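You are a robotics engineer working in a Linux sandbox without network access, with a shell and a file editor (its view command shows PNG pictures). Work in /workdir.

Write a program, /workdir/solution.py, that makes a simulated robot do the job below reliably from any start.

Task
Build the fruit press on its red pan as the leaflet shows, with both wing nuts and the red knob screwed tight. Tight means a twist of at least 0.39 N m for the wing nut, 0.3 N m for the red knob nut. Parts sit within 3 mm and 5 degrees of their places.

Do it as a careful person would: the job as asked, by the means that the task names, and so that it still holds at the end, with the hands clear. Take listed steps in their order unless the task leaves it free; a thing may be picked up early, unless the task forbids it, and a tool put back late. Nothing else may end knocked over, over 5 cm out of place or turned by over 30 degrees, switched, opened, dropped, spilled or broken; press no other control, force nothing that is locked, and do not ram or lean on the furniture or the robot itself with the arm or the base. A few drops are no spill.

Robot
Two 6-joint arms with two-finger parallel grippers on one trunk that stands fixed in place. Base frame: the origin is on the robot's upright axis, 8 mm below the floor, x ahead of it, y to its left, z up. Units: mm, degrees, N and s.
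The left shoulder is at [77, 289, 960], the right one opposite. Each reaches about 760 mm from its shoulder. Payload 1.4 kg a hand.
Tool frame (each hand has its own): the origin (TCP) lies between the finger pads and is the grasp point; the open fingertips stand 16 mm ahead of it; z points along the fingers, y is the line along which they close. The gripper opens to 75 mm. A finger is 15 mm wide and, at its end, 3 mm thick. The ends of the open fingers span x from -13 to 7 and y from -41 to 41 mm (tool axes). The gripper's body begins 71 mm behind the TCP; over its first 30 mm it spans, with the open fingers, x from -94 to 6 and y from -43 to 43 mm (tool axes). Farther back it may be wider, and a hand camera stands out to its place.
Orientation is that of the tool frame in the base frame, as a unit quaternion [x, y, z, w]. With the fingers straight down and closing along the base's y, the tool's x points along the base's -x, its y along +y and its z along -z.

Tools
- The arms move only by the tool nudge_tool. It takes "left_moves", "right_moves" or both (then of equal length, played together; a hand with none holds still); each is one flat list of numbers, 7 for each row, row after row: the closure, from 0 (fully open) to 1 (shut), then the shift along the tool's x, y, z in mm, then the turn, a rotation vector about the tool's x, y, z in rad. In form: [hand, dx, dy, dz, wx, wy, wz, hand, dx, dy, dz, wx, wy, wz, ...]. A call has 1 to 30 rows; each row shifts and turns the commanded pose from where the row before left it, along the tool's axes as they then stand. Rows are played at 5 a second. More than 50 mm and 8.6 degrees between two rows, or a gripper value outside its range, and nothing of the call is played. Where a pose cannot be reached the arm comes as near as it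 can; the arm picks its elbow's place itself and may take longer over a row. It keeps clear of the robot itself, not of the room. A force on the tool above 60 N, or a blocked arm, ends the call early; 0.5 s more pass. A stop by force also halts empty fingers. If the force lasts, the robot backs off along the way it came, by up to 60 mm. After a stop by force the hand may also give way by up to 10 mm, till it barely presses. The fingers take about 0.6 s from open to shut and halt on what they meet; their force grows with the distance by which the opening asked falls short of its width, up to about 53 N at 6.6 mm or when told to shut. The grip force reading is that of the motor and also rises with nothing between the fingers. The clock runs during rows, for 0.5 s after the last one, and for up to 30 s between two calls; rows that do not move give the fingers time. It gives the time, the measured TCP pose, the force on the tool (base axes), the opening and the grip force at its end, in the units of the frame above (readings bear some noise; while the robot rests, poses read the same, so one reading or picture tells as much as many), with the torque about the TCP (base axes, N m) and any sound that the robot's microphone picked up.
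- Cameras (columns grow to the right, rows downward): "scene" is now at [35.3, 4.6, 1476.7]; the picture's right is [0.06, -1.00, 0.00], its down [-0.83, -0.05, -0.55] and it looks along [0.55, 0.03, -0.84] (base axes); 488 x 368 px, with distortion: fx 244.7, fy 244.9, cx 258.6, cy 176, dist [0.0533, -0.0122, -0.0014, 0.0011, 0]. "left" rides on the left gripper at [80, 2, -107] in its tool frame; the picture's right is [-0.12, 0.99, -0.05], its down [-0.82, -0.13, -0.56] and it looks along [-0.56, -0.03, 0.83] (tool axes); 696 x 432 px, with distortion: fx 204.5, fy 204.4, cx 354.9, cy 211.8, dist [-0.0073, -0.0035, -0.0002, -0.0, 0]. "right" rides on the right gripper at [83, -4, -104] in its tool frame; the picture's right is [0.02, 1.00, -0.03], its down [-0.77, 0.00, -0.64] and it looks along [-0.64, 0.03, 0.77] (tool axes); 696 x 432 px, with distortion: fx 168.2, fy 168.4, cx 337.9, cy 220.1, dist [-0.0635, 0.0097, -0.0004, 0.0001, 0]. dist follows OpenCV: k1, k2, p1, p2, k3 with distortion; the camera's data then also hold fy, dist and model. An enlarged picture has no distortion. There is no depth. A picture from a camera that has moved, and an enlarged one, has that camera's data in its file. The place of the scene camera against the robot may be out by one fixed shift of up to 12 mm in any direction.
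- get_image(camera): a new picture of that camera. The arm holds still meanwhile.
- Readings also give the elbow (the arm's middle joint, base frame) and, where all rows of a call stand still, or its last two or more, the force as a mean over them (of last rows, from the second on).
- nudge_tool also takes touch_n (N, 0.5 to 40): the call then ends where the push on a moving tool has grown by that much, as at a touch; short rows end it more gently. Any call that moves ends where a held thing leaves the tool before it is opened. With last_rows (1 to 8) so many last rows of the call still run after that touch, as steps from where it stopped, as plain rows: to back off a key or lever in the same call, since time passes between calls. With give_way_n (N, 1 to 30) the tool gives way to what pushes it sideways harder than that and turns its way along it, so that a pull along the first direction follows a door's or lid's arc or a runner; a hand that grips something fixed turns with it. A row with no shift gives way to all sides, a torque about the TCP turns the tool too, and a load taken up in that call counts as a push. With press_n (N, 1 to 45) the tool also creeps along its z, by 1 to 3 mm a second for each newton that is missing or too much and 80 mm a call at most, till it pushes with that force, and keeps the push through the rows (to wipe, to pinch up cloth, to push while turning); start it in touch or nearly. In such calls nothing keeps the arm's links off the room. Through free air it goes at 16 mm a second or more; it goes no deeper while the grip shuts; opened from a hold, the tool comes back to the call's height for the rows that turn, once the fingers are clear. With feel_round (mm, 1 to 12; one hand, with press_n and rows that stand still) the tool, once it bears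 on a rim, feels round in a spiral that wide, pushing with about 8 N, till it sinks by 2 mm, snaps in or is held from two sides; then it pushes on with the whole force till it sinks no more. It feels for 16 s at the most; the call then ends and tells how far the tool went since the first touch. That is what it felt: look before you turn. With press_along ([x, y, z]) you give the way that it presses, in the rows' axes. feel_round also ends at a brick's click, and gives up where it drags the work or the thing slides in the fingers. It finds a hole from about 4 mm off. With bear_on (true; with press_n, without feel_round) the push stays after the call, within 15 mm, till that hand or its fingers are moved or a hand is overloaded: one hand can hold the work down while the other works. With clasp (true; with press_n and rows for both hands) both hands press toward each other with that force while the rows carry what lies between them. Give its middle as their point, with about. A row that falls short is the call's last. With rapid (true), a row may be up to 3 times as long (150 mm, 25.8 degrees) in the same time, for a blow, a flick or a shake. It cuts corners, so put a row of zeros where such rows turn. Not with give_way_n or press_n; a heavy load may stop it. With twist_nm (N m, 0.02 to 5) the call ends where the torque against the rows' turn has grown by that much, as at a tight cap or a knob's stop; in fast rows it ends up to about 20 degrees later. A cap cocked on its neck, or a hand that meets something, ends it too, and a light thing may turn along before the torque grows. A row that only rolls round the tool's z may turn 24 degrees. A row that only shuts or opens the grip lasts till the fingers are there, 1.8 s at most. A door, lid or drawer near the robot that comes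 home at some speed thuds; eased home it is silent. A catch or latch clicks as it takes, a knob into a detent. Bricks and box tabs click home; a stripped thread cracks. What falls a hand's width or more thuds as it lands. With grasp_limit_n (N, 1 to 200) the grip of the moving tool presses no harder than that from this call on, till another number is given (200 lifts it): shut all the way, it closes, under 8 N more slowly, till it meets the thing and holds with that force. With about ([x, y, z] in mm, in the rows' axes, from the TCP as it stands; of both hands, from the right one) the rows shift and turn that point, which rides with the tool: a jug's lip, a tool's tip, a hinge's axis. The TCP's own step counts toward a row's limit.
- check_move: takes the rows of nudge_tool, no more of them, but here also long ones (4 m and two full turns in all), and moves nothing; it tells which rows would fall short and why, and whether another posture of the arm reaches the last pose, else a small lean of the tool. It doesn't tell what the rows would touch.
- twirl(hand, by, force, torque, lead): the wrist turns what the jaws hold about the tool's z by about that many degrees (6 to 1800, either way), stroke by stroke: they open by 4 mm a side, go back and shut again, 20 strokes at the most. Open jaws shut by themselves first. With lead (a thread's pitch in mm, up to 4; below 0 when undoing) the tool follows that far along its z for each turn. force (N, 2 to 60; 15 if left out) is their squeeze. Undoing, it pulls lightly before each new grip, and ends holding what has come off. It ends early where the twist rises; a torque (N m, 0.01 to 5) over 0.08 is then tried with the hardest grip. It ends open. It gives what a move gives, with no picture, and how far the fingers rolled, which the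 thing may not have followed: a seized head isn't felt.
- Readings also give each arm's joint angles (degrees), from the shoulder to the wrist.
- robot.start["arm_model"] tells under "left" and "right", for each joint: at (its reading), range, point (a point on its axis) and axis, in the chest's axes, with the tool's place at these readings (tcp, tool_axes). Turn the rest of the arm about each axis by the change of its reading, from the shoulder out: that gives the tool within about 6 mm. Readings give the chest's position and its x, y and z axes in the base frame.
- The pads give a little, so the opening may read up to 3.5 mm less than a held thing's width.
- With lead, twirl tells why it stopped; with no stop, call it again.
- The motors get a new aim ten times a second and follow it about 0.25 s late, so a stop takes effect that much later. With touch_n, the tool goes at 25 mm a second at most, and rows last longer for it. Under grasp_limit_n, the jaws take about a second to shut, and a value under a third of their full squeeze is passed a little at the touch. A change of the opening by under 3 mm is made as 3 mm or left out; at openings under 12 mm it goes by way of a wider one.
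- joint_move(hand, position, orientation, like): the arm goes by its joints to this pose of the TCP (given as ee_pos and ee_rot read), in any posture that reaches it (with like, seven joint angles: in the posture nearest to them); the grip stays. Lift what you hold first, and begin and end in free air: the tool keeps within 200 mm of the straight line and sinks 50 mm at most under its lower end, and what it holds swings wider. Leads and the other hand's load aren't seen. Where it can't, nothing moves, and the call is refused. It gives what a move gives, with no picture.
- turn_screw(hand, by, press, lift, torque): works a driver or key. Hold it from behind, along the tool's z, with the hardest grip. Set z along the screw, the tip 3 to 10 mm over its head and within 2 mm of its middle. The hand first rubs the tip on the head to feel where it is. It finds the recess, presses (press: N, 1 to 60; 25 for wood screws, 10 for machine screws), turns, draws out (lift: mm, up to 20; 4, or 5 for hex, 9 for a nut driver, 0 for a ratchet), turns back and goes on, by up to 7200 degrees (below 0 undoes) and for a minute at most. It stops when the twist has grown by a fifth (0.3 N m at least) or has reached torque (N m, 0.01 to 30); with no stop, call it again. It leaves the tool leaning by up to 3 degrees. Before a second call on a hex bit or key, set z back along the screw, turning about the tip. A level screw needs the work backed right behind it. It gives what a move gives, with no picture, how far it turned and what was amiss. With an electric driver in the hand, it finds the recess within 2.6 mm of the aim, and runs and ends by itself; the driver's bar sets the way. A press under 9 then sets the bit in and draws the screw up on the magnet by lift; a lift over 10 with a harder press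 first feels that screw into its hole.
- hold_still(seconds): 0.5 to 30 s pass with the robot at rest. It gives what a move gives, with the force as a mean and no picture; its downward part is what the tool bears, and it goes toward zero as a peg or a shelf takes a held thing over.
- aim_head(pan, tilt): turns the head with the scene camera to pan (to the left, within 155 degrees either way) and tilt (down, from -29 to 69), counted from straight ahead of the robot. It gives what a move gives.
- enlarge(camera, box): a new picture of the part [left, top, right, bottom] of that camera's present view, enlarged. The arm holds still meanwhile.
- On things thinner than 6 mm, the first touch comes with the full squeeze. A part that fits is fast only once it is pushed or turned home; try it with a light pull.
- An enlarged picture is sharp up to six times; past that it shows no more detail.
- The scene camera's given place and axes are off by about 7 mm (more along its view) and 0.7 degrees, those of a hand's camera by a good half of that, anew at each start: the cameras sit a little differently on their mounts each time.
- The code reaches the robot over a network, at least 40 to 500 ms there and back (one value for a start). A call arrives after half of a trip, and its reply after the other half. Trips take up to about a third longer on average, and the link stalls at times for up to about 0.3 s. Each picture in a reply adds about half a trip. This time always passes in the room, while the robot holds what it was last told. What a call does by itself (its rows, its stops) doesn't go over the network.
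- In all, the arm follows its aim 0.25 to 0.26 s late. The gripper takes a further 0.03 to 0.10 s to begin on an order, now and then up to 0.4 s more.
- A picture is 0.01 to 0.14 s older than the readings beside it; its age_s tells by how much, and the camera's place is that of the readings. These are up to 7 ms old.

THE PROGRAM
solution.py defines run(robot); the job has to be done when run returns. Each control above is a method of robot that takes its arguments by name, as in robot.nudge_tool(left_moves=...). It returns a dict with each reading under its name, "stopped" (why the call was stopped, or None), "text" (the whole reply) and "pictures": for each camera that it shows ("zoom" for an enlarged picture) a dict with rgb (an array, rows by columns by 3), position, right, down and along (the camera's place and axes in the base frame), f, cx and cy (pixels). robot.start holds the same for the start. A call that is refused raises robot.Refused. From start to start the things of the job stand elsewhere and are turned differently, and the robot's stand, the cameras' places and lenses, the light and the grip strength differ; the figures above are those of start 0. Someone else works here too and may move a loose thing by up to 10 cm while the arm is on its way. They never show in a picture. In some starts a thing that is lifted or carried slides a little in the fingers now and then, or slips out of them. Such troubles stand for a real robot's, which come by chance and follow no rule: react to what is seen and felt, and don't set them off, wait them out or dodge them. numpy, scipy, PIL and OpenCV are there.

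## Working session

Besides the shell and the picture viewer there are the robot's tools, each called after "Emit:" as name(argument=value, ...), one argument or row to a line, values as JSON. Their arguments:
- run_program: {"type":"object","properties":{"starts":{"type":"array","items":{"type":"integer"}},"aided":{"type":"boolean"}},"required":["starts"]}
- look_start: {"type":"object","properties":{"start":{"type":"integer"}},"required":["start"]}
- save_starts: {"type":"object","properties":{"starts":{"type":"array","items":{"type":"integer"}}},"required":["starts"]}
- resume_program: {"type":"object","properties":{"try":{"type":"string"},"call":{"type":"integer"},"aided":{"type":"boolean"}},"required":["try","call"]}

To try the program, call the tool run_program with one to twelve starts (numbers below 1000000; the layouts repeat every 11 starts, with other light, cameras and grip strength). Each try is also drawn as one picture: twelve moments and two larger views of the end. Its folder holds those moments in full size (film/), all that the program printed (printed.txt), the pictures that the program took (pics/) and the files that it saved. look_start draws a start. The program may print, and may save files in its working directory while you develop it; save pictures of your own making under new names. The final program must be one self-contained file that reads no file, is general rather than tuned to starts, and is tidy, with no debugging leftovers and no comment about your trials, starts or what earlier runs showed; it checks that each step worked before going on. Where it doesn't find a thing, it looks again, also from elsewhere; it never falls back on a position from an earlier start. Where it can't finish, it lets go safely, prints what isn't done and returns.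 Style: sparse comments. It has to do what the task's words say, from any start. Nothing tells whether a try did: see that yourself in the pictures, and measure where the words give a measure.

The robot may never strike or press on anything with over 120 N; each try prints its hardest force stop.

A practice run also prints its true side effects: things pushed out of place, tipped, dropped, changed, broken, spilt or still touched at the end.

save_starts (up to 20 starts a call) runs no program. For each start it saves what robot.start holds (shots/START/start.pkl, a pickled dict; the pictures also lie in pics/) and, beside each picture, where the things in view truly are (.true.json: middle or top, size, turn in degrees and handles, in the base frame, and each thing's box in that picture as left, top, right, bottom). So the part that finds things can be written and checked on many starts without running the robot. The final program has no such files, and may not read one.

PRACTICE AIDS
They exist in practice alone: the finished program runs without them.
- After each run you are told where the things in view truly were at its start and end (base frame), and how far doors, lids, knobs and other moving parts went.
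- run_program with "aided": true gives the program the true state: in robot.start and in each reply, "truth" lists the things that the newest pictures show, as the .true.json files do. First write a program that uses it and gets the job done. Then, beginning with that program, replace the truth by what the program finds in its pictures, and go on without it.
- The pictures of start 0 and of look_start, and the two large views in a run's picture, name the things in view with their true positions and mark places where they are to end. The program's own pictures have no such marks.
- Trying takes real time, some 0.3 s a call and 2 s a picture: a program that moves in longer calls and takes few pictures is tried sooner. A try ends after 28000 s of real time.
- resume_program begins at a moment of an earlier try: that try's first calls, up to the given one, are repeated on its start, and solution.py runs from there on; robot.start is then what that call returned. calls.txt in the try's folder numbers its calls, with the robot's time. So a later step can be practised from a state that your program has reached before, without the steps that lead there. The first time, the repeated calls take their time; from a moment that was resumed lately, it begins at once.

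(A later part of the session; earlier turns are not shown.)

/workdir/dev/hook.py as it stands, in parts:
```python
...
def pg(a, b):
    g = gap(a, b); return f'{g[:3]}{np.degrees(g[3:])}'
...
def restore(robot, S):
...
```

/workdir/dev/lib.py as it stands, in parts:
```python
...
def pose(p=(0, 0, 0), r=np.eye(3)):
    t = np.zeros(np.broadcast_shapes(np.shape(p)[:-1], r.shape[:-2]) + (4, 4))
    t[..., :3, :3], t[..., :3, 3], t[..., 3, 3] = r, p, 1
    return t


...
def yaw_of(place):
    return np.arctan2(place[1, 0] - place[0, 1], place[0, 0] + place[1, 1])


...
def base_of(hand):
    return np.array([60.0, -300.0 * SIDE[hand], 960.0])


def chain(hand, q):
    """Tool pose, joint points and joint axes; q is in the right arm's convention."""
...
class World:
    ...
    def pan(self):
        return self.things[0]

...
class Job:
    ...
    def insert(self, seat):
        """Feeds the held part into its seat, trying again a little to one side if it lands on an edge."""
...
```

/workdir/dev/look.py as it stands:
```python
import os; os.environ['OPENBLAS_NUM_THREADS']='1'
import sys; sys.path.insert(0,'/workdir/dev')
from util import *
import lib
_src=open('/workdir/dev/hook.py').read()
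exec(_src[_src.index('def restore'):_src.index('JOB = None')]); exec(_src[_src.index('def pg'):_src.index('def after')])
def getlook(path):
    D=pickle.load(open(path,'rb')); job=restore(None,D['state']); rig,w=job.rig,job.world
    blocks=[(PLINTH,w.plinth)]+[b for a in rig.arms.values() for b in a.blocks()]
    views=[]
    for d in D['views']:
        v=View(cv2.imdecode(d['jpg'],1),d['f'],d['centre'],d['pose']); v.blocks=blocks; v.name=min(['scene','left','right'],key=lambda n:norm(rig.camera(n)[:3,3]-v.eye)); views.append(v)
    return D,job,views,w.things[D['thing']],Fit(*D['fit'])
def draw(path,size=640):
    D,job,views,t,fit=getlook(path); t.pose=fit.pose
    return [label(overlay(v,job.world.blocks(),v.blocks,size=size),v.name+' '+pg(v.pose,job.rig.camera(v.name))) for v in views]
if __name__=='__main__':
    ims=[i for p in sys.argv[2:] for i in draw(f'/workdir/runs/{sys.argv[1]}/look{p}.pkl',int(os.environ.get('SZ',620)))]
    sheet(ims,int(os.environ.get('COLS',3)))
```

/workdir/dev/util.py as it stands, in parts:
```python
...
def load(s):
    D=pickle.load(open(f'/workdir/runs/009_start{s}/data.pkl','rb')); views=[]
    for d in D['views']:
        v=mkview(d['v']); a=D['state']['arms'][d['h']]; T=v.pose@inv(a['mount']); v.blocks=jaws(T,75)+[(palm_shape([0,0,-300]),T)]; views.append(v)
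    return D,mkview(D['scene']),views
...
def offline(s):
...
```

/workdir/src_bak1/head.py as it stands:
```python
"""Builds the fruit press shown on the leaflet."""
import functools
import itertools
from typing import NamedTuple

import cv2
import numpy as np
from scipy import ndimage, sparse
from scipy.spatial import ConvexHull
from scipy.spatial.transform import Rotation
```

View /workdir/runs/027_start6/film.png

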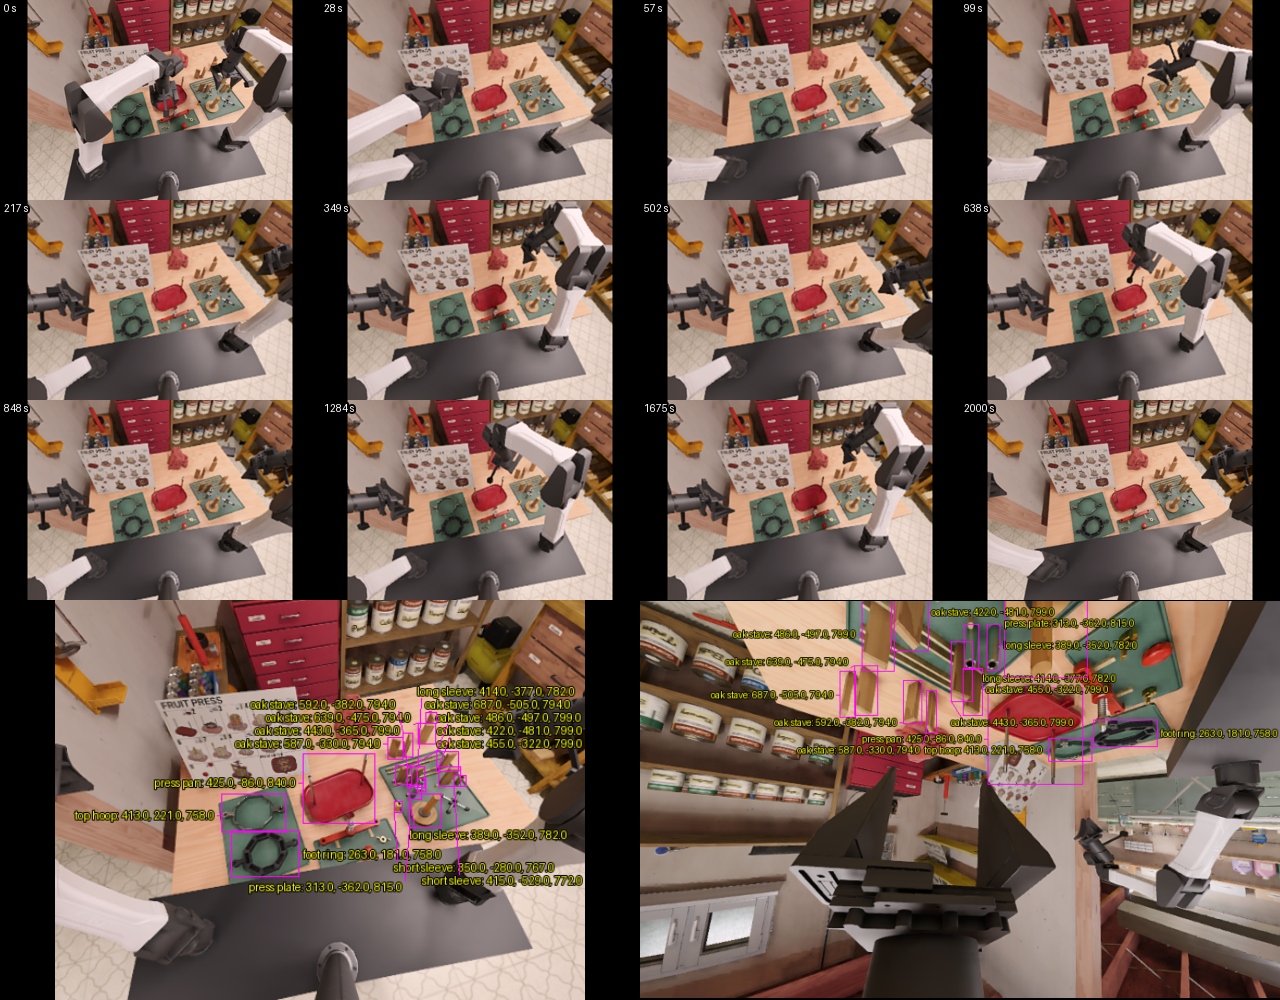

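```bash
cd /workdir && ls runs/027_start6/pics | head -70 | tr '\n' ' '; cat runs/027_start6/pics/$(ls runs/027_start6/pics | grep json | sed -n 5p); ls shots/6 shots/6/pics; cat > tmp/o9.py <<'E'
import sys,glob; sys.path.insert(0,'/workdir/dev')
from look import *
for n in 77,121,122:
    job=restore(None,pickle.load(open(f'/workdir/runs/027_start6/state{n}.pkl','rb'))); a=job.rig.arms['left']; w=job.world
    T,P,A=chain('left',a.q); print(n,np.degrees(a.q),P[2:5].tolist().__repr__()[:0],P[2],P[3],P[4],P[4]+85*A[4],P[4]-85*A[4],T[:3,3],(T@a.mount)[:3,3])
print(w.table,w.size,w.pan.at,np.degrees(yaw_of(w.pan.pose)))
for h,a in job.rig.arms.items(): print(h,np.degrees(a.offset),pg(a.base@pose(base_of(h)),pose(base_of(h))))
rig,w=offline(6); print(w.table,w.size,w.pan.at)
for h,a in rig.arms.items(): print(h,np.degrees(a.offset),pg(a.base@pose(base_of(h)),pose(base_of(h))))
print(pg(job.rig.scene,rig.scene))
E
python3 tmp/o9.py
```

```text
000_left.json 000_left.png 000_right.json 000_right.png 000_scene.json 000_scene.png 006_left.json 006_left.png 008_left.json 008_left.png 011_left.json 011_left.png 013_left.json 013_left.png 016_left.json 016_left.png 018_left.json 018_left.png 021_left.json 021_left.png 023_left.json 023_left.png 026_left.json 026_left.png 029_left.json 029_left.png 031_left.json 031_left.png 035_right.json 035_right.png 038_right.json 038_right.png 040_right.json 040_right.png 043_right.json 043_right.png 045_right.json 045_right.png 048_right.json 048_right.png 051_right.json 051_right.png 053_right.json 053_right.png 056_right.json 056_right.png 059_right.json 059_right.png 061_right.json 061_right.png 064_zoom.json 064_zoom.png 065_zoom.json 065_zoom.png 066_zoom.json 066_zoom.png 067_zoom.json 067_zoom.png 068_zoom.json 068_zoom.png 069_zoom.json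 069_zoom.png 070_zoom.json 070_zoom.png 071_zoom.json 071_zoom.png 072_zoom.json 072_zoom.png 073_zoom.json 073_zoom.png {"position": [518.6, 454.5, 1087.7], "right": [0.8996, -0.1306, 0.4169], "down": [-0.4233, -0.4965, 0.7578], "along": [0.108, -0.8582, -0.5018], "f": 235.3, "cx": 338.6, "cy": 221.7, "fy": 235.9, "dist": [-0.0754, 0.0356, -0.0009, 0.001, 0], "model": "radial", "age_s": 0.127}shots/6:
pics
start.pkl

shots/6/pics:
000_left.json
000_left.png
000_left.true.json
000_right.json
000_right.png
000_right.true.json
000_scene.json
000_scene.png
000_scene.true.json
77 [40.5 26.1 62.4 77.6 30.2 63.1]  [ 163.5  388.3 1197.2] [ 348.5  546.2 1263.8] [ 362.1  557.8 1192. ] [ 299.3  504.2 1171.5] [ 424.8  611.3 1212.5] [ 409.7  532.9 1028.6] [ 304.   600.  1070.3]
121 [40.9 25.  65.9 73.3 30.2 62.8]  [ 159.4  386.  1199.3] [ 345.4  546.8 1255.7] [ 360.7  560.  1184.5] [ 298.8  506.5 1161.3] [ 422.5  613.5 1207.7] [ 412.3  538.8 1021.8] [ 304.9  603.9 1062.4]
122 [ 21.9 -17.5 113.3  73.9  49.   76.2]  [   5.   277.8 1211.8] [ 236.8  371.2 1246.6] [ 249.   376.2 1173.8] [ 171.4  344.9 1158.7] [ 326.6  407.4 1189. ] [ 299.2  291.4 1032.8] [ 242.4  410.5 1036.9]
728.5276664349773 1.0635749685168572 [424.9 -86.7 746.6] 106.3289015020294
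left [ 0.   0.4  0.2 -1.6  1.1 -1.3] [-12.6   0.3   3.1][ 0.2 -0.9  0. ]
right [ 0.   0.1 -0.2  4.2  1.7  0.6] [ 6.5  0.9 -3.9][-0.3 -0.7  0. ]
744.241996207341 1.061318416808532 [425.4 -85.8 761.5]
left [ 0.   0.4  0.1 -1.6  1.1 -1.3] [-13.5   0.7   0. ][ 0.2 -1.3  0. ]
right [0.  0.3 0.  3.8 1.7 0.5] [ 4.9  0.7 -5.3][-0.2 -1.1  0. ]
[ 3.4 -0.1  2.2][ 0.   0.3 -0. ]
```

```bash
cd /workdir && wc -l src/*.py dev/*.py
```

```text
   249 src/arm.py
   185 src/fit.py
    13 src/head.py
   340 src/job.py
   133 src/kin.py
    24 src/main.py
   398 src/plan.py
   128 src/screw.py
   142 src/shapes.py
   157 src/solid.py
   255 src/survey.py
   262 src/view.py
    97 dev/ba.py
     7 dev/ed.py
    37 dev/fit.py
    26 dev/fit0.py
   103 dev/hook.py
   130 dev/kin.py
  2286 dev/lib.py
    19 dev/look.py
    43 dev/measure.py
    59 dev/optposes.py
    62 dev/parts.py
    11 dev/show.py
    27 dev/tcal.py
    20 dev/tplan.py
    25 dev/tsurvey.py
    56 dev/util.py
  5294 total
```

```bash
cd /workdir && cat src/head.py src/kin.py src/arm.py
```

```text
"""Builds the fruit press shown on the leaflet."""
import contextlib
import functools
import itertools
from typing import NamedTuple

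import cv2
import numpy as np
from scipy import ndimage, sparse
from scipy.spatial import ConvexHull
from scipy.spatial.distance import cdist
from scipy.spatial.transform import Rotation


UP = np.array([0.0, 0.0, 1.0])
SIDE = {"left": -1.0, "right": 1.0}


def norm(v):
    return np.linalg.norm(v, axis=-1)


def unit(v):
    return np.asarray(v, float) / norm(v)[..., None]


def rot(vec):
    return Rotation.from_rotvec(vec).as_matrix()


def rotvec(mat):
    return Rotation.from_matrix(mat).as_rotvec()


def about(axis, angle):
    i, j = (axis + 1) % 3, (axis + 2) % 3
    r = np.zeros(np.shape(angle) + (3, 3))
    r[..., axis, axis] = 1
    r[..., i, i] = r[..., j, j] = np.cos(angle)
    r[..., j, i], r[..., i, j] = np.sin(angle), -np.sin(angle)
    return r


rot_x, rot_y, rot_z = (functools.partial(about, axis) for axis in range(3))


def pose(p=(0, 0, 0), r=np.eye(3)):
    t = np.zeros(np.broadcast_shapes(np.shape(p)[:-1], r.shape[:-2]) + (4, 4))
    t[..., :3, :3], t[..., :3, 3], t[..., 3, 3] = r, p, 1
    return t


inv = np.linalg.inv


def apply(t, points):
    return np.asarray(points, float) @ t[:3, :3].T + t[:3, 3]


def raised(t, height):
    return pose(np.multiply.outer(height, UP)) @ t


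def nudged(t, step):
    """t shifted by step[:3] and turned by step[3:] about its own origin, in outer axes."""
    return pose(t[:3, 3] + step[:3], rot(step[3:6]) @ t[:3, :3])


def gap(a, b):
    """The step that takes b to a."""
    return np.r_[a[:3, 3] - b[:3, 3], rotvec(a[:3, :3] @ b[:3, :3].T)]


def wrap(a, period=2 * np.pi):
    return (a + period / 2) % period - period / 2


def yaw_of(place):
    return np.arctan2(place[1, 0] - place[0, 1], place[0, 0] + place[1, 1])


def tipped(place):
    return abs(place[2, 2]) < 0.95


def upright(point, yaw):
    return pose(point, rot_z(yaw))


def leaning(azimuth, tilt):
    """Tool axes with the fingers leaning by tilt towards azimuth and closing level."""
    return rot_z(azimuth) @ rot_y(np.pi - tilt)


UPPER, FORE, WRIST, REACH_Z, REACH_X = 264.0, 252.24, 74.0, 166.28, 44.02
BEND = np.radians(103.76)


def base_of(hand):
    return np.array([60.0, -300.0 * SIDE[hand], 960.0])


def chain(hand, q):
    """Tool pose, joint points and joint axes; q is in the right arm's convention."""
    q = np.moveaxis(q, -1, 0)
    column = rot_z(q[0])
    out, n, up = np.moveaxis(column, -1, 0)
    wrist = column @ rot_y(q[1] + q[2] + q[3])
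    links = [base_of(hand) + 0 * out, 20 * out, UPPER * (column @ rot_y(q[1]))[..., 2],
             FORE * (column @ rot_y(q[1] + q[2] - BEND))[..., 0], WRIST * wrist[..., 2], 0 * out]
    points = np.cumsum(np.stack(links, axis=-2), axis=-2)
    r = wrist @ rot_x(q[4]) @ rot_z(q[5])
    return (pose(points[..., 5, :] + r @ [REACH_X, 0, REACH_Z], r), points,
            np.stack([up, n, n, n, wrist[..., 0], r[..., 2]], axis=-2))


def fk(hand, q):
    return chain(hand, q)[0]


def ik(hand, t):
    """Joint angles (elbow up) and the shoulder-to-wrist span."""
    r = t[..., :3, :3]
    x, y, z = np.moveaxis(t[..., :3, 3] - r @ [REACH_X, 0, REACH_Z] - base_of(hand), -1, 0)
    yaw = np.arctan2(y, x)
    r = rot_z(-yaw) @ r
    dip = np.arctan2(r[..., 0, 2], r[..., 2, 2]) % (2 * np.pi)
    r = rot_y(-dip) @ r
    a, b = np.hypot(x, y) - 20 - WRIST * np.sin(dip), z - WRIST * np.cos(dip)
    span = np.hypot(a, b)
    fold = np.arccos(np.clip((span ** 2 - UPPER ** 2 - FORE ** 2) / (2 * UPPER * FORE), -1, 1))
    shoulder = np.arctan2(a, b) - np.arctan2(FORE * np.sin(fold), UPPER + FORE * np.cos(fold))
    elbow = BEND - np.pi / 2 + fold
    return np.stack([yaw, shoulder, elbow, wrap(dip - shoulder - elbow), np.arctan2(-r[..., 1, 2], r[..., 2, 2]),
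                     np.arctan2(-r[..., 0, 1], r[..., 0, 0])], axis=-1), span


def read_joints(hand, reply):
    a = np.radians(np.delete(reply[hand + "_joint angles"], 2))
    a[4] -= np.pi / 2
    a[[0, 4, 5]] *= SIDE[hand]
    return a


def read_pose(hand, reply):
    return pose(reply[hand + "_ee_pos"], Rotation.from_quat(reply[hand + "_ee_rot"]).as_matrix())


class Trouble(Exception):
    """A step didn't work."""


PLAY = np.radians(0.09)
DRAG = np.radians([0.21, 0.25, 0.13, 0.13, 0.24, 0.25])
STIFFNESS = np.array([75, 75, 75, 10, 10, 10])
CREEP = np.radians(0.05)
RUN_UP = np.radians([0.2, 0, 0, 0, 0.4, 0.4])
JOINT_LOW = np.radians([-140, -60, 28, -85, -80, -115])
JOINT_HIGH = np.radians([140, 110, 165, 85, 80, 115])


def sag(hand, q):
    """How far the links hang beyond the motors' readings."""
    tool, points, axes = chain(hand, q)
    masses = [(1, 1.5, (points[1] + points[2]) / 2), (2, 1.0, (points[2] + points[3]) / 2),
              (3, 0.45, points[3]), (4, 0.4, points[4]), (5, 1.0, points[4] + 60 * tool[:3, 2])]
    torque = np.zeros(6)
    for last, mass, at in masses:
        lever = at - points[:last + 1]
        torque[:last + 1] += 0.00981 * mass * (axes[:last + 1, 1] * lever[:, 0] - axes[:last + 1, 0] * lever[:, 1])
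    angles = torque * [0, 0.035, 0, 0.29, 0.6, 0]
    angles[4] += 0.1 * np.tanh(torque[4] / 0.05)
    return np.radians(angles)


def fused_joints(hand, reply):
    """Joint angles from the rounded joint and pose readings together."""
    q = read_joints(hand, reply)
    tool, points, axes = chain(hand, q)
    jacobian = np.vstack([np.cross(axes, tool[:3, 3] - points).T, axes.T, np.eye(6)])
    weight = 1 / np.r_[[0.12] * 3, [0.0007] * 3, [0.0006] * 6]
    miss = np.r_[gap(read_pose(hand, reply), tool), np.zeros(6)]
    return q + np.linalg.lstsq(jacobian * weight[:, None], miss * weight, rcond=None)[0]


def camera_pose(picture):
    u, _, v = np.linalg.svd(np.column_stack([picture["right"], picture["down"], picture["along"]]))
    return pose(picture["position"], u @ v)


def eased(count):
    """Fractions of a path that start and end slowly."""
    speed = np.minimum(1, np.minimum(np.arange(1, count + 1), np.arange(count, 0, -1)) / 2.5)
    return np.cumsum(speed) / speed.sum()


class Arm:
    """One arm: what it is told, what it reads, and the calibrated model of where it truly is."""

    def __init__(self, rig, hand):
        self.rig, self.hand = rig, hand
        start = rig.robot.start
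        self.q = self.wish = fused_joints(hand, start)
        self.aim = self.goal = fk(hand, self.q)
        self.offset, self.base = np.zeros(6), np.eye(4)
        self.mount = inv(self.aim) @ camera_pose(start["pictures"][hand])
        self.palm = palm_shape(self.mount[:3, 3])
        self.bias, self.way = np.zeros(6), np.zeros(6)
        self.slack, self.closure, self.width = 0.0, 0.0, start[hand + "_width"]
        self.force, self.torque = np.zeros(3), np.zeros(3)

    def true_joints(self, q, slack=0.0):
        return q + self.offset + sag(self.hand, q + self.offset) + [slack, 0, 0, 0, 0, 0]

    def true_pose(self, q, slack=0.0):
        return self.base @ fk(self.hand, self.true_joints(q, slack))

    def tool(self):
        return self.true_pose(self.q, self.slack)

    def posture(self, tool):
        return ik(self.hand, inv(self.base) @ tool)

    def joints_for(self, tool):
        q = self.posture(tool)[0]
        return q - self.offset - sag(self.hand, q)

    def margin(self, tool):
        """Degrees left to the nearest joint limit or to full stretch; negative when out of reach."""
        q = self.posture(tool)[0] - self.offset
        return np.degrees(np.minimum(q - JOINT_LOW, JOINT_HIGH - q).min(axis=-1))

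    def links(self, tool):
        """Points along the middle of the upper arm, the forearm and the wrist."""
        _, points, axes = chain(self.hand, self.posture(tool)[0])
        shoulder, elbow, bend, wrist = np.moveaxis(points[..., 1:5, :], -2, 0)
        ends = [(shoulder, elbow), (elbow, bend), (bend, wrist), (wrist - 60 * axes[..., 4, :], wrist + 60 * axes[..., 4, :])]
        return apply(self.base, np.concatenate([np.linspace(a, b, 8, axis=-2) for a, b in ends], axis=-2)[..., 3:, :])

    def balls(self, tool):
        """Middles and radii of balls that enclose the arm and its hand."""
        hand = np.array([[0, 0, 0, 35], [-20, 0, -30, 45], [-15, 0, -70, 52], [-70, 0, -70, 52], [-44, 0, -120, 40],
                         [35, 0, -120, 25], [*self.mount[:3, 3] - 12 * UP, 30]])
        links = self.links(tool)
        middles = hand[:, :3] @ np.swapaxes(tool[..., :3, :3], -1, -2) + tool[..., None, :3, 3]
        return np.concatenate([links, middles], axis=-2), np.r_[[65] * links.shape[-2], hand[:, 3]]

    def room(self, tools, balls):
        """For each tool pose, how far the arm would be from the other arm's balls."""
        middles, radii = self.balls(tools)
        apart = (cdist(middles.reshape(-1, 3), balls[0]) - balls[1]).min(axis=1)
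        return (apart.reshape(middles.shape[:-1]) - radii).min(axis=-1)

    def blocks(self):
        tool = self.tool()
        return jaws(tool, self.width) + [(self.palm, tool)] + [(LINK, pose(p)) for p in self.links(tool)[::2]]

    def note(self, reply, passed=()):
        q = fused_joints(self.hand, reply)
        last = self.q[0]
        for angle in [a for a in passed if abs(a - q[0]) > 6 * PLAY] + [q[0]]:
            self.slack = float(np.clip(self.slack - (angle - last), -PLAY, PLAY))
            last = angle
        self.q = q
        self.width = reply[self.hand + "_width"]
        self.force = np.array(reply[self.hand + "_ft_force"])
        self.torque = np.array(reply[self.hand + "_ft_torque"])

    def trim(self):
        """Puts part of the joints' present lag down to their load, so that further rows make up for it."""
        lag = self.wish - self.q - [self.slack, 0, 0, 0, 0, 0]
        self.bias = self.bias + np.clip(lag * np.interp(np.abs(lag), [0.003, 0.015], [0.35, 0.9]), -0.04, 0.04)

    def run(self, joints, rest=1, opening=None, **options):
        """Sets the jaws, then plays motor joint angles, leading each joint by its friction; tells why it stopped, if it did."""
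        robot, joints = self.rig.robot, list(joints) + [joints[-1]] * rest
        for first in range(0, len(joints), 29):
            rows, batch, before = [], joints[first:first + 29], (self.aim, self.wish, self.way, self.closure)
            if opening is not None and not first:
                self.closure = float(np.clip(1 - opening / 75, 0, 1))
                rows = [self.closure] + [0] * 6
            for q in batch:
                self.way = np.where(np.abs(q - self.wish) > CREEP, np.sign(q - self.wish), self.way)
                step = inv(self.aim) @ fk(self.hand, q + self.bias + DRAG * self.way)
                shift, turn = step[:3, 3].round(1), rotvec(step[:3, :3]).round(3)
                rows += [self.closure, *shift, *turn]
                self.aim, self.wish = self.aim @ pose(shift, rot(turn)), q
            try:
                reply = robot.nudge_tool(**{self.hand + "_moves": [float(x) for x in rows]}, **options)
            except robot.Refused as refusal:
                self.aim, self.wish, self.way, self.closure = before
                raise Trouble(f"a move was refused ({refusal})")
            self.rig.note(reply, self, [q[0] for q in batch])
            short = "out of reach" in reply["text"]
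            if short or reply["stopped"]:
                self.aim, self.wish, self.goal = fk(self.hand, self.q), self.q, self.tool()
                self.bias, self.way = np.zeros(6), np.zeros(6)
            if short:
                with contextlib.suppress(robot.Refused):
                    self.rig.note(robot.joint_move(hand=self.hand, position=reply[self.hand + "_ee_pos"],
                                                   orientation=reply[self.hand + "_ee_rot"],
                                                   like=reply[self.hand + "_joint angles"]))
                raise Trouble("the arm fell short")
            if "leant on" in reply["text"]:
                raise Trouble("the arm touched something")
            if reply["stopped"]:
                return reply["stopped"]
        return None

    def rows(self, path, speed=38.0, turn=0.115):
        """Motor joint angles along path(0..1), within so many mm and rad a row."""
        marks = np.linspace(0, 1, 31)
        poses = fk(self.hand, np.array([path(s) for s in marks]))
        steps = np.array([gap(b, a) for a, b in zip(poses, poses[1:])])
        total = np.r_[0, np.cumsum(np.maximum(norm(steps[:, :3]) / speed, norm(steps[:, 3:]) / turn) + 1e-6)]
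        count = int(np.ceil(total[-1] + min(1.8, total[-1] * 1.2) + 0.01))
        return [path(s) for s in np.interp(eased(count) * total[-1], total, marks)]

    def line(self, start, end, speed=38.0):
        step = gap(end, start)
        return self.rows(lambda s: self.joints_for(nudged(start, s * step)), speed)

    def through(self, stops):
        marks = np.linspace(0, 1, len(stops))
        return self.rows(lambda s: np.array([np.interp(s, marks, angles) for angles in np.transpose(stops)]))

    def swing(self, q, **options):
        """Straight in joint space to the given motor angles."""
        self.goal = self.true_pose(q)
        return self.run(self.through([self.wish, q]), **options)

    def glide(self, target, speed=20.0, **options):
        """In a straight line to a true tool pose."""
        start, self.goal = self.true_pose(self.wish), target
        return self.run(self.line(start, target, speed), **options)

    def miss(self, points=None):
        """How far points that ride with the tool still are from these goals."""
        points = self.goal[:3, 3] if points is None else points
        return points - apply(self.tool() @ inv(self.goal), points)

    def settle(self, target, within=0.8, points=None):
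        """Brings the tool down to a pose in free air, each joint always from the same side."""
        self.goal, q = target, self.joints_for(target)
        back = self.joints_for(raised(target, 8)) + RUN_UP - q
        for _ in range(4):
            self.trim()
            if self.run(self.through([self.wish, q + back]) + [q + back * s for s in (1, 0.6, 0.3, 0.1, 0)], 0):
                raise Trouble("the hand met something")
            if norm(self.miss(points) * [1, 1, 0.3]).max() < within:
                break

    def lead(self, point, force, torque=(0, 0, 0)):
        """By how much the joints must be told to go on to exert a force at a point, and a torque."""
        _, points, axes = chain(self.hand, self.true_joints(self.q))
        return ((np.cross(point - apply(self.base, points), force) / 1000 + torque) * axes).sum(axis=1) / STIFFNESS

    def shake(self, point, force):
        """Where the tool is held up above its goal, bears straight down on a point and rocks."""
        resting = self.joints_for(raised(self.goal, -self.miss(point)[2]))
        pushes = [0 * UP, -UP / 3, -2 * UP / 3, *np.tile(polygon(0.22, -1, 6), (2, 1)), -2 * UP / 3, -UP / 3]
        return self.run([resting + self.lead(point, force * push) for push in pushes] + [self.wish])

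    def relax(self):
        """Stops pushing against whatever holds the tool."""
        self.glide(self.tool())

    def open_to(self, width, rest=0):
        return self.run([self.wish], rest, width)


class Rig:
    """The robot: both arms and the scene camera."""

    def __init__(self, robot):
        self.robot = robot
        self.arms = {hand: Arm(self, hand) for hand in SIDE}
        self.scene = camera_pose(robot.start["pictures"]["scene"])
        self.lens = {name: {k: v for k, v in picture.items() if k != "rgb"} | {"size": picture["rgb"].shape[1::-1]}
                     for name, picture in robot.start["pictures"].items()}
        self.reply = robot.start

    def note(self, reply, mover=None, passed=()):
        self.reply = reply
        for arm in self.arms.values():
            arm.note(reply, passed if arm is mover else ())

    def camera(self, name):
        return self.scene if name == "scene" else self.arms[name].tool() @ self.arms[name].mount

    def rebase(self, change):
        self.scene = change @ self.scene
        for arm in self.arms.values():
            arm.base = change @ arm.base
            arm.goal = arm.true_pose(arm.wish)
```

```bash
cd /workdir && cat src/view.py
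```

```text
def lens_matrix(lens):
    return np.array([[lens["f"], 0, lens["cx"] - 0.5], [0, lens.get("fy", lens["f"]), lens["cy"] - 0.5], [0, 0, 1]])


def distorted(lens, rays):
    points = np.c_[rays, np.ones(len(rays))]
    return cv2.projectPoints(points, np.zeros(3), np.zeros(3), lens_matrix(lens),
                             np.array(lens.get("dist", [0] * 5), float))[0][:, 0]


class View:
    """An undistorted picture with the pose of its camera and whatever of the robot blocks it."""

    def __init__(self, rgb, f, centre, camera, valid=None):
        self.rgb, self.f, self.centre, self.pose = rgb, f, np.asarray(centre, float), camera
        self.valid = np.ones(rgb.shape[:2], bool) if valid is None else valid
        self.blocks = []
        self.cache = {}

    @classmethod
    def of(cls, picture, camera):
        rgb, matrix = picture["rgb"], lens_matrix(picture)
        valid = None
        if "dist" in picture:
            flat = matrix.copy()
            flat[1, 1] = flat[0, 0]
            u, v = cv2.initUndistortRectifyMap(matrix, np.array(picture["dist"], float), None, flat,
                                               rgb.shape[1::-1], cv2.CV_32FC1)
            valid = (u > 0) & (v > 0) & (u < rgb.shape[1] - 1) & (v < rgb.shape[0] - 1)
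            rgb = cv2.remap(rgb, u, v, cv2.INTER_CUBIC, borderMode=cv2.BORDER_REPLICATE)
        return cls(rgb, picture["f"], matrix[:2, 2], camera, valid)

    @property
    def eye(self):
        return self.pose[:3, 3]

    def rebase(self, change):
        self.pose = change @ self.pose
        self.blocks = [(shape, change @ at) for shape, at in self.blocks]

    def project(self, points):
        local = apply(inv(self.pose), points)
        depth = np.maximum(local[..., 2], 1e-3)
        return local[..., :2] / depth[..., None] * self.f + self.centre, local[..., 2]

    def inside(self, uv, border=2):
        height, width = self.valid.shape
        u, v = uv[..., 0], uv[..., 1]
        ok = (u >= border) & (v >= border) & (u < width - border - 1) & (v < height - border - 1)
        return ok & self.valid[np.clip(v, 0, height - 1).astype(int), np.clip(u, 0, width - 1).astype(int)]

    def on_plane(self, uv, z):
        rays = np.c_[(np.atleast_2d(uv) - self.centre) / self.f, np.ones(len(np.atleast_2d(uv)))] @ self.pose[:3, :3].T
        return self.eye + rays * ((z - self.eye[2]) / rays[:, 2:])


def features(view, keep):
    grey = cv2.cvtColor(view.rgb, cv2.COLOR_RGB2GRAY)
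    sift = cv2.SIFT_create(2000, contrastThreshold=0.02, enable_precise_upscale=True)
    keys, codes = sift.detectAndCompute(grey, (keep & view.valid).astype(np.uint8))
    if len(keys) < 20:
        return np.zeros((0, 2)), np.zeros((0, 128), np.float32), np.zeros(0)
    rays = (np.array([k.pt for k in keys]) - view.centre) / view.f
    weight = view.f / np.sqrt(np.maximum(1, np.array([k.size for k in keys]) / 4))
    return rays, np.sqrt(codes / codes.sum(axis=1, keepdims=True)), weight


def tracks(views, found):
    """Chains matching features; gives each sighting's view, point number, ray and weight."""
    first = np.cumsum([0] + [len(f[0]) for f in found])
    links = []
    for i, j in itertools.combinations(range(len(views)), 2):
        if views[i].pose[:3, 2] @ views[j].pose[:3, 2] < 0.4 or min(len(found[i][0]), len(found[j][0])) < 20:
            continue
        likeness = found[i][1] @ found[j][1].T
        rows, best = np.arange(len(likeness)), likeness.argmax(axis=1)
        top = likeness[rows, best]
        mutual = likeness.max(axis=0)[best] <= top
        likeness[rows, best] = 0
        good = np.flatnonzero(mutual & (1 - top < 0.68 * (1 - likeness.max(axis=1))))
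        if len(good) < 14:
            continue
        _, agree = cv2.findEssentialMat(found[i][0][good], found[j][0][best[good]], np.eye(3), cv2.USAC_ACCURATE,
                                        0.999, 1 / min(views[i].f, views[j].f))
        if agree is not None and agree.sum() >= 13 and agree.mean() > 0.35:
            links += [(-top[k], first[i] + k, first[j] + best[k]) for k in good[agree[:, 0] > 0]]
    owner = np.repeat(np.arange(len(views)), np.diff(first))
    group = {}
    for _, a, b in sorted(links):
        one, other = group.setdefault(a, {owner[a]: a}), group.setdefault(b, {owner[b]: b})
        if not one.keys() & other.keys():
            one.update(other)
            group.update({k: one for k in other.values()})
    chains = [list(g.values()) for g in {id(g): g for g in group.values()}.values() if len(g) >= 2]
    if len(chains) < 100:
        raise Trouble("the cameras show too little to calibrate the arms")
    members = np.concatenate(chains)
    number = np.repeat(np.arange(len(chains)), [len(c) for c in chains])
    return (owner[members], number, np.vstack([f[0] for f in found])[members],
            np.concatenate([f[2] for f in found])[members])


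def summed(index, values, count):
    total = np.zeros((count,) + values.shape[1:])
    np.add.at(total, index, values)
    return total


def triangulate(cameras, seen_by, number, rays):
    count = number.max() + 1
    way = unit(np.einsum("nij,nj->ni", cameras[seen_by, :3, :3], np.c_[rays, np.ones(len(rays))]))
    across = np.eye(3) - way[:, :, None] * way[:, None]
    eyes = cameras[seen_by, :3, 3]
    lhs = summed(number, across + 3e-4 * np.eye(3), count)
    rhs = summed(number, np.einsum("nij,nj->ni", across, eyes) + 3e-4 * (eyes + 1000 * way), count)
    return np.linalg.solve(lhs, rhs[..., None])[..., 0]


def adjust(model, spread, firmness, seen_by, number, rays, weight):
    """Bundle adjustment in which model(errors) predicts the cameras to within firmness."""
    errors = np.zeros(len(spread))
    cameras = model(errors)
    size, count = 6 * len(cameras), number.max() + 1
    tie = 1 / np.ravel(firmness) ** 2
    rows = np.broadcast_to(6 * seen_by[:, None, None] + np.arange(6)[:, None], (len(rays), 6, 3)).ravel()
    columns = np.broadcast_to(3 * number[:, None, None] + np.arange(3), (len(rays), 6, 3)).ravel()
    for turn in range(32):
        expected = model(errors)
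        if turn in (0, 3, 6, 10, 14, 20):
            points = triangulate(cameras, seen_by, number, rays)
            slope = np.column_stack([np.ravel([gap(a, b) for a, b in zip(model(errors + 0.01 * d), expected)]) /
                                     (0.01 * s) for d, s in zip(np.diag(spread), spread)])
        axes = cameras[seen_by, :3, :3]
        reach = points[number] - cameras[seen_by, :3, 3]
        local = np.einsum("nji,nj->ni", axes, reach)
        depth = np.maximum(local[:, 2:], 40)
        miss = (local[:, :2] / depth - rays) * weight[:, None]
        by_local = np.concatenate([np.tile(np.eye(2), (len(rays), 1, 1)), -(local[:, :2] / depth)[..., None]], axis=2)
        by_point = np.einsum("nij,nkj->nik", by_local, axes) * (weight[:, None] / depth)[..., None]
        by_camera = np.concatenate([-by_point, np.cross(by_point, reach[:, None])], axis=2)
        off = np.linalg.norm(miss, axis=1)
        trust = (local[:, 2] > 40) / (1 + (off / max(0.5, 15 * 0.78 ** turn)) ** 2) / 0.4 ** 2
        pair = lambda a, b: np.einsum("n,nia,nib->nab", trust, a, b)
        pull = lambda a: np.einsum("n,nia,ni->na", trust, a, miss)
        point_block = summed(number, pair(by_point, by_point), count)
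        point_block = np.linalg.inv(point_block * (1 + 1e-5 * np.eye(3)) + 1e-5 * np.eye(3))
        point_block = sparse.bsr_matrix((point_block, np.arange(count), np.arange(count + 1))).tocsr()
        point_pull = summed(number, pull(by_point), count).ravel()
        mixed = sparse.csr_matrix((pair(by_camera, by_point).ravel(), (rows, columns)), shape=(size, 3 * count))
        link = np.hstack([np.eye(size), -slope])
        stray = np.ravel([gap(a, b) for a, b in zip(cameras, expected)])
        lhs = link.T @ (link * tie[:, None]) + np.diag(np.r_[np.zeros(size), spread ** -2])
        rhs = link.T @ (tie * stray) + np.r_[np.zeros(size), errors / spread ** 2]
        lhs[:size, :size] += (sparse.block_diag(list(summed(seen_by, pair(by_camera, by_camera), len(cameras)))) -
                              mixed @ point_block @ mixed.T).toarray()
        rhs[:size] += summed(seen_by, pull(by_camera), len(cameras)).ravel() - mixed @ (point_block @ point_pull)
        step = -np.linalg.solve(lhs, rhs)
        points = points - (point_block @ (point_pull + mixed.T @ step[:size])).reshape(-1, 3)
        cameras = np.array([nudged(c, d) for c, d in zip(cameras, step[:size].reshape(-1, 6))])
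        errors = errors + step[size:]
    firm = (np.bincount(number, off < 1) >= 3) & (np.bincount(number, off > 1.5) == 0)
    return errors, cameras, points[firm]


def calibrate(rig, shots, scene_view):
    """Finds the arms' joint offsets, bases and camera mounts, and the scene camera's pose, from pictures of the room."""
    views = [view for _, _, _, view in shots] + [scene_view]
    found = []
    for arm, _, _, view in shots:
        dark = np.percentile([v.rgb.max(axis=2) for a, _, _, v in shots if a is arm], 70, axis=0) < 105
        dark[:int(view.centre[1] - 0.15 * view.f)] = False
        found.append(features(view, cv2.dilate(dark.astype(np.uint8), np.ones((21, 21))) == 0))
    found.append(features(scene_view, True))
    arms = list(rig.arms.values())
    mounts, scene = [arm.mount for arm in arms], rig.scene
    spread = np.r_[np.tile(np.r_[np.radians([0.3, 0.7, 0.7, 2.5, 2.5, 3]), [8] * 3, [0.012] * 3, 3, 3, 6, [0.008] * 3], 2),
                   [7] * 3, [0.01] * 3]

    def model(errors):
        for arm, mount, own in zip(arms, mounts, errors[:36].reshape(2, 18)):
            arm.offset = own[:6]
            arm.base = nudged(pose(base_of(arm.hand)), own[6:12]) @ pose(-base_of(arm.hand))
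            arm.mount = mount @ nudged(np.eye(4), own[12:])
        return np.array([arm.true_pose(q, slack) @ arm.mount for arm, q, slack, _ in shots] +
                        [nudged(scene, errors[36:])])

    firmness = [[0.35] * 3 + [0.0012] * 3] * len(views)
    errors, cameras, cloud = adjust(model, spread, firmness, *tracks(views, found))
    model(errors)
    for view, camera in zip(views, cameras):
        view.pose = camera
    rig.scene = cameras[-1]
    return cloud


def box_around(rig, name, points, most):
    """The box of a camera's plain picture that holds the points, enlarging no more than most times."""
    lens = rig.lens[name]
    local = apply(inv(rig.camera(name)), points)
    rays = local[:, :2] / np.maximum(local[:, 2:], 20)
    size = np.array(lens["size"])
    uv = np.clip(distorted(lens, np.clip(rays, -0.55 * size / lens["f"], 0.55 * size / lens["f"])), 0, size)
    half = np.maximum(np.ptp(uv, axis=0), size / most) / 2
    middle = np.clip((uv.min(axis=0) + uv.max(axis=0)) / 2, half, size - half)
    return middle - half, middle + half


def enlarged(rig, name, low, high):
    box = [int(v) for v in np.r_[np.floor(low), np.ceil(high)].clip(0, np.tile(rig.lens[name]["size"], 2))]
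    return View.of(rig.robot.enlarge(camera=name, box=box)["pictures"]["zoom"], rig.camera(name))


def mosaic(rig, points, f):
    """One scene picture of focal length f, put together from enlargements that cover the points."""
    lens = rig.lens["scene"]
    low, high = box_around(rig, "scene", points, 6)
    tile = np.array(lens["size"]) * lens["f"] / f
    counts = np.maximum(1, np.ceil((high - low) / tile - 0.1)).astype(int)
    step = (high - low) / counts
    tiles = [enlarged(rig, "scene", low + step * k - 2, low + step * np.add(k, 1) + 2) for k in np.ndindex(*counts)]
    if len(tiles) == 1:
        return tiles[0]
    corners = np.array([(np.array([[0, 0], t.rgb.shape[1::-1]]) - t.centre) / t.f for t in tiles]).reshape(-1, 2)
    centre, size = -corners.min(axis=0) * f, tuple(int(v) for v in np.ptp(corners, axis=0) * f)
    total, weight = np.zeros(size[::-1] + (3,), np.float32), np.zeros(size[::-1], np.float32)
    for view in tiles:
        warp = np.c_[np.eye(2) * f / view.f, centre - view.centre * f / view.f]
        fade = np.minimum(ndimage.distance_transform_edt(np.pad(view.valid, 1))[1:-1, 1:-1] - 1, 12)
        fade = cv2.warpAffine(fade.astype(np.float32), warp, size)
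        total += fade[..., None] * cv2.warpAffine(view.rgb, warp, size, flags=cv2.INTER_CUBIC,
                                                  borderMode=cv2.BORDER_REPLICATE)
        weight += fade
    rgb = np.clip(total / np.maximum(weight, 1e-6)[..., None], 0, 255).astype(np.uint8)
    return View(rgb, f, centre, rig.scene, ndimage.binary_erosion(weight > 0.5, iterations=3))


PARK = np.radians([-60, 0, 95, 70, 0, 0])
CALIBRATION = np.radians([
    [-31, -22, 97, 71, -7, -61], [-9, 31, 57, 79, -27, -102], [46, 1, 113, 63, 45, -83], [51, 30, 77, 72, 53, -83],
    [43, -9, 124, 16, 34, -76], [10, -39, 116, 65, 22, -51], [49, -41, 140, 28, 15, 101], [44, 27, 48, 79, 19, 91],
    [6, 2, 105, 49, -51, 32], [-10, 12, 104, 61, -57, 108], [-24, 14, 103, 77, -45, 72]])


def mirrored(arm, q):
    side = SIDE[arm.hand]
    return q * [side, 1, 1, 1, side, side]


def tour(rig):
    """Pictures from many postures high over the table; leaves both arms parked."""
    shots = []
    for arm in rig.arms.values():
        arm.swing(mirrored(arm, PARK))
    for arm in rig.arms.values():
        for q in CALIBRATION:
            arm.swing(mirrored(arm, q), rest=2)
            picture = rig.robot.get_image(camera=arm.hand)["pictures"][arm.hand]
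            shots.append((arm, arm.q, arm.slack, View.of(picture, camera_pose(picture))))
        arm.swing(mirrored(arm, PARK))
    return shots
```

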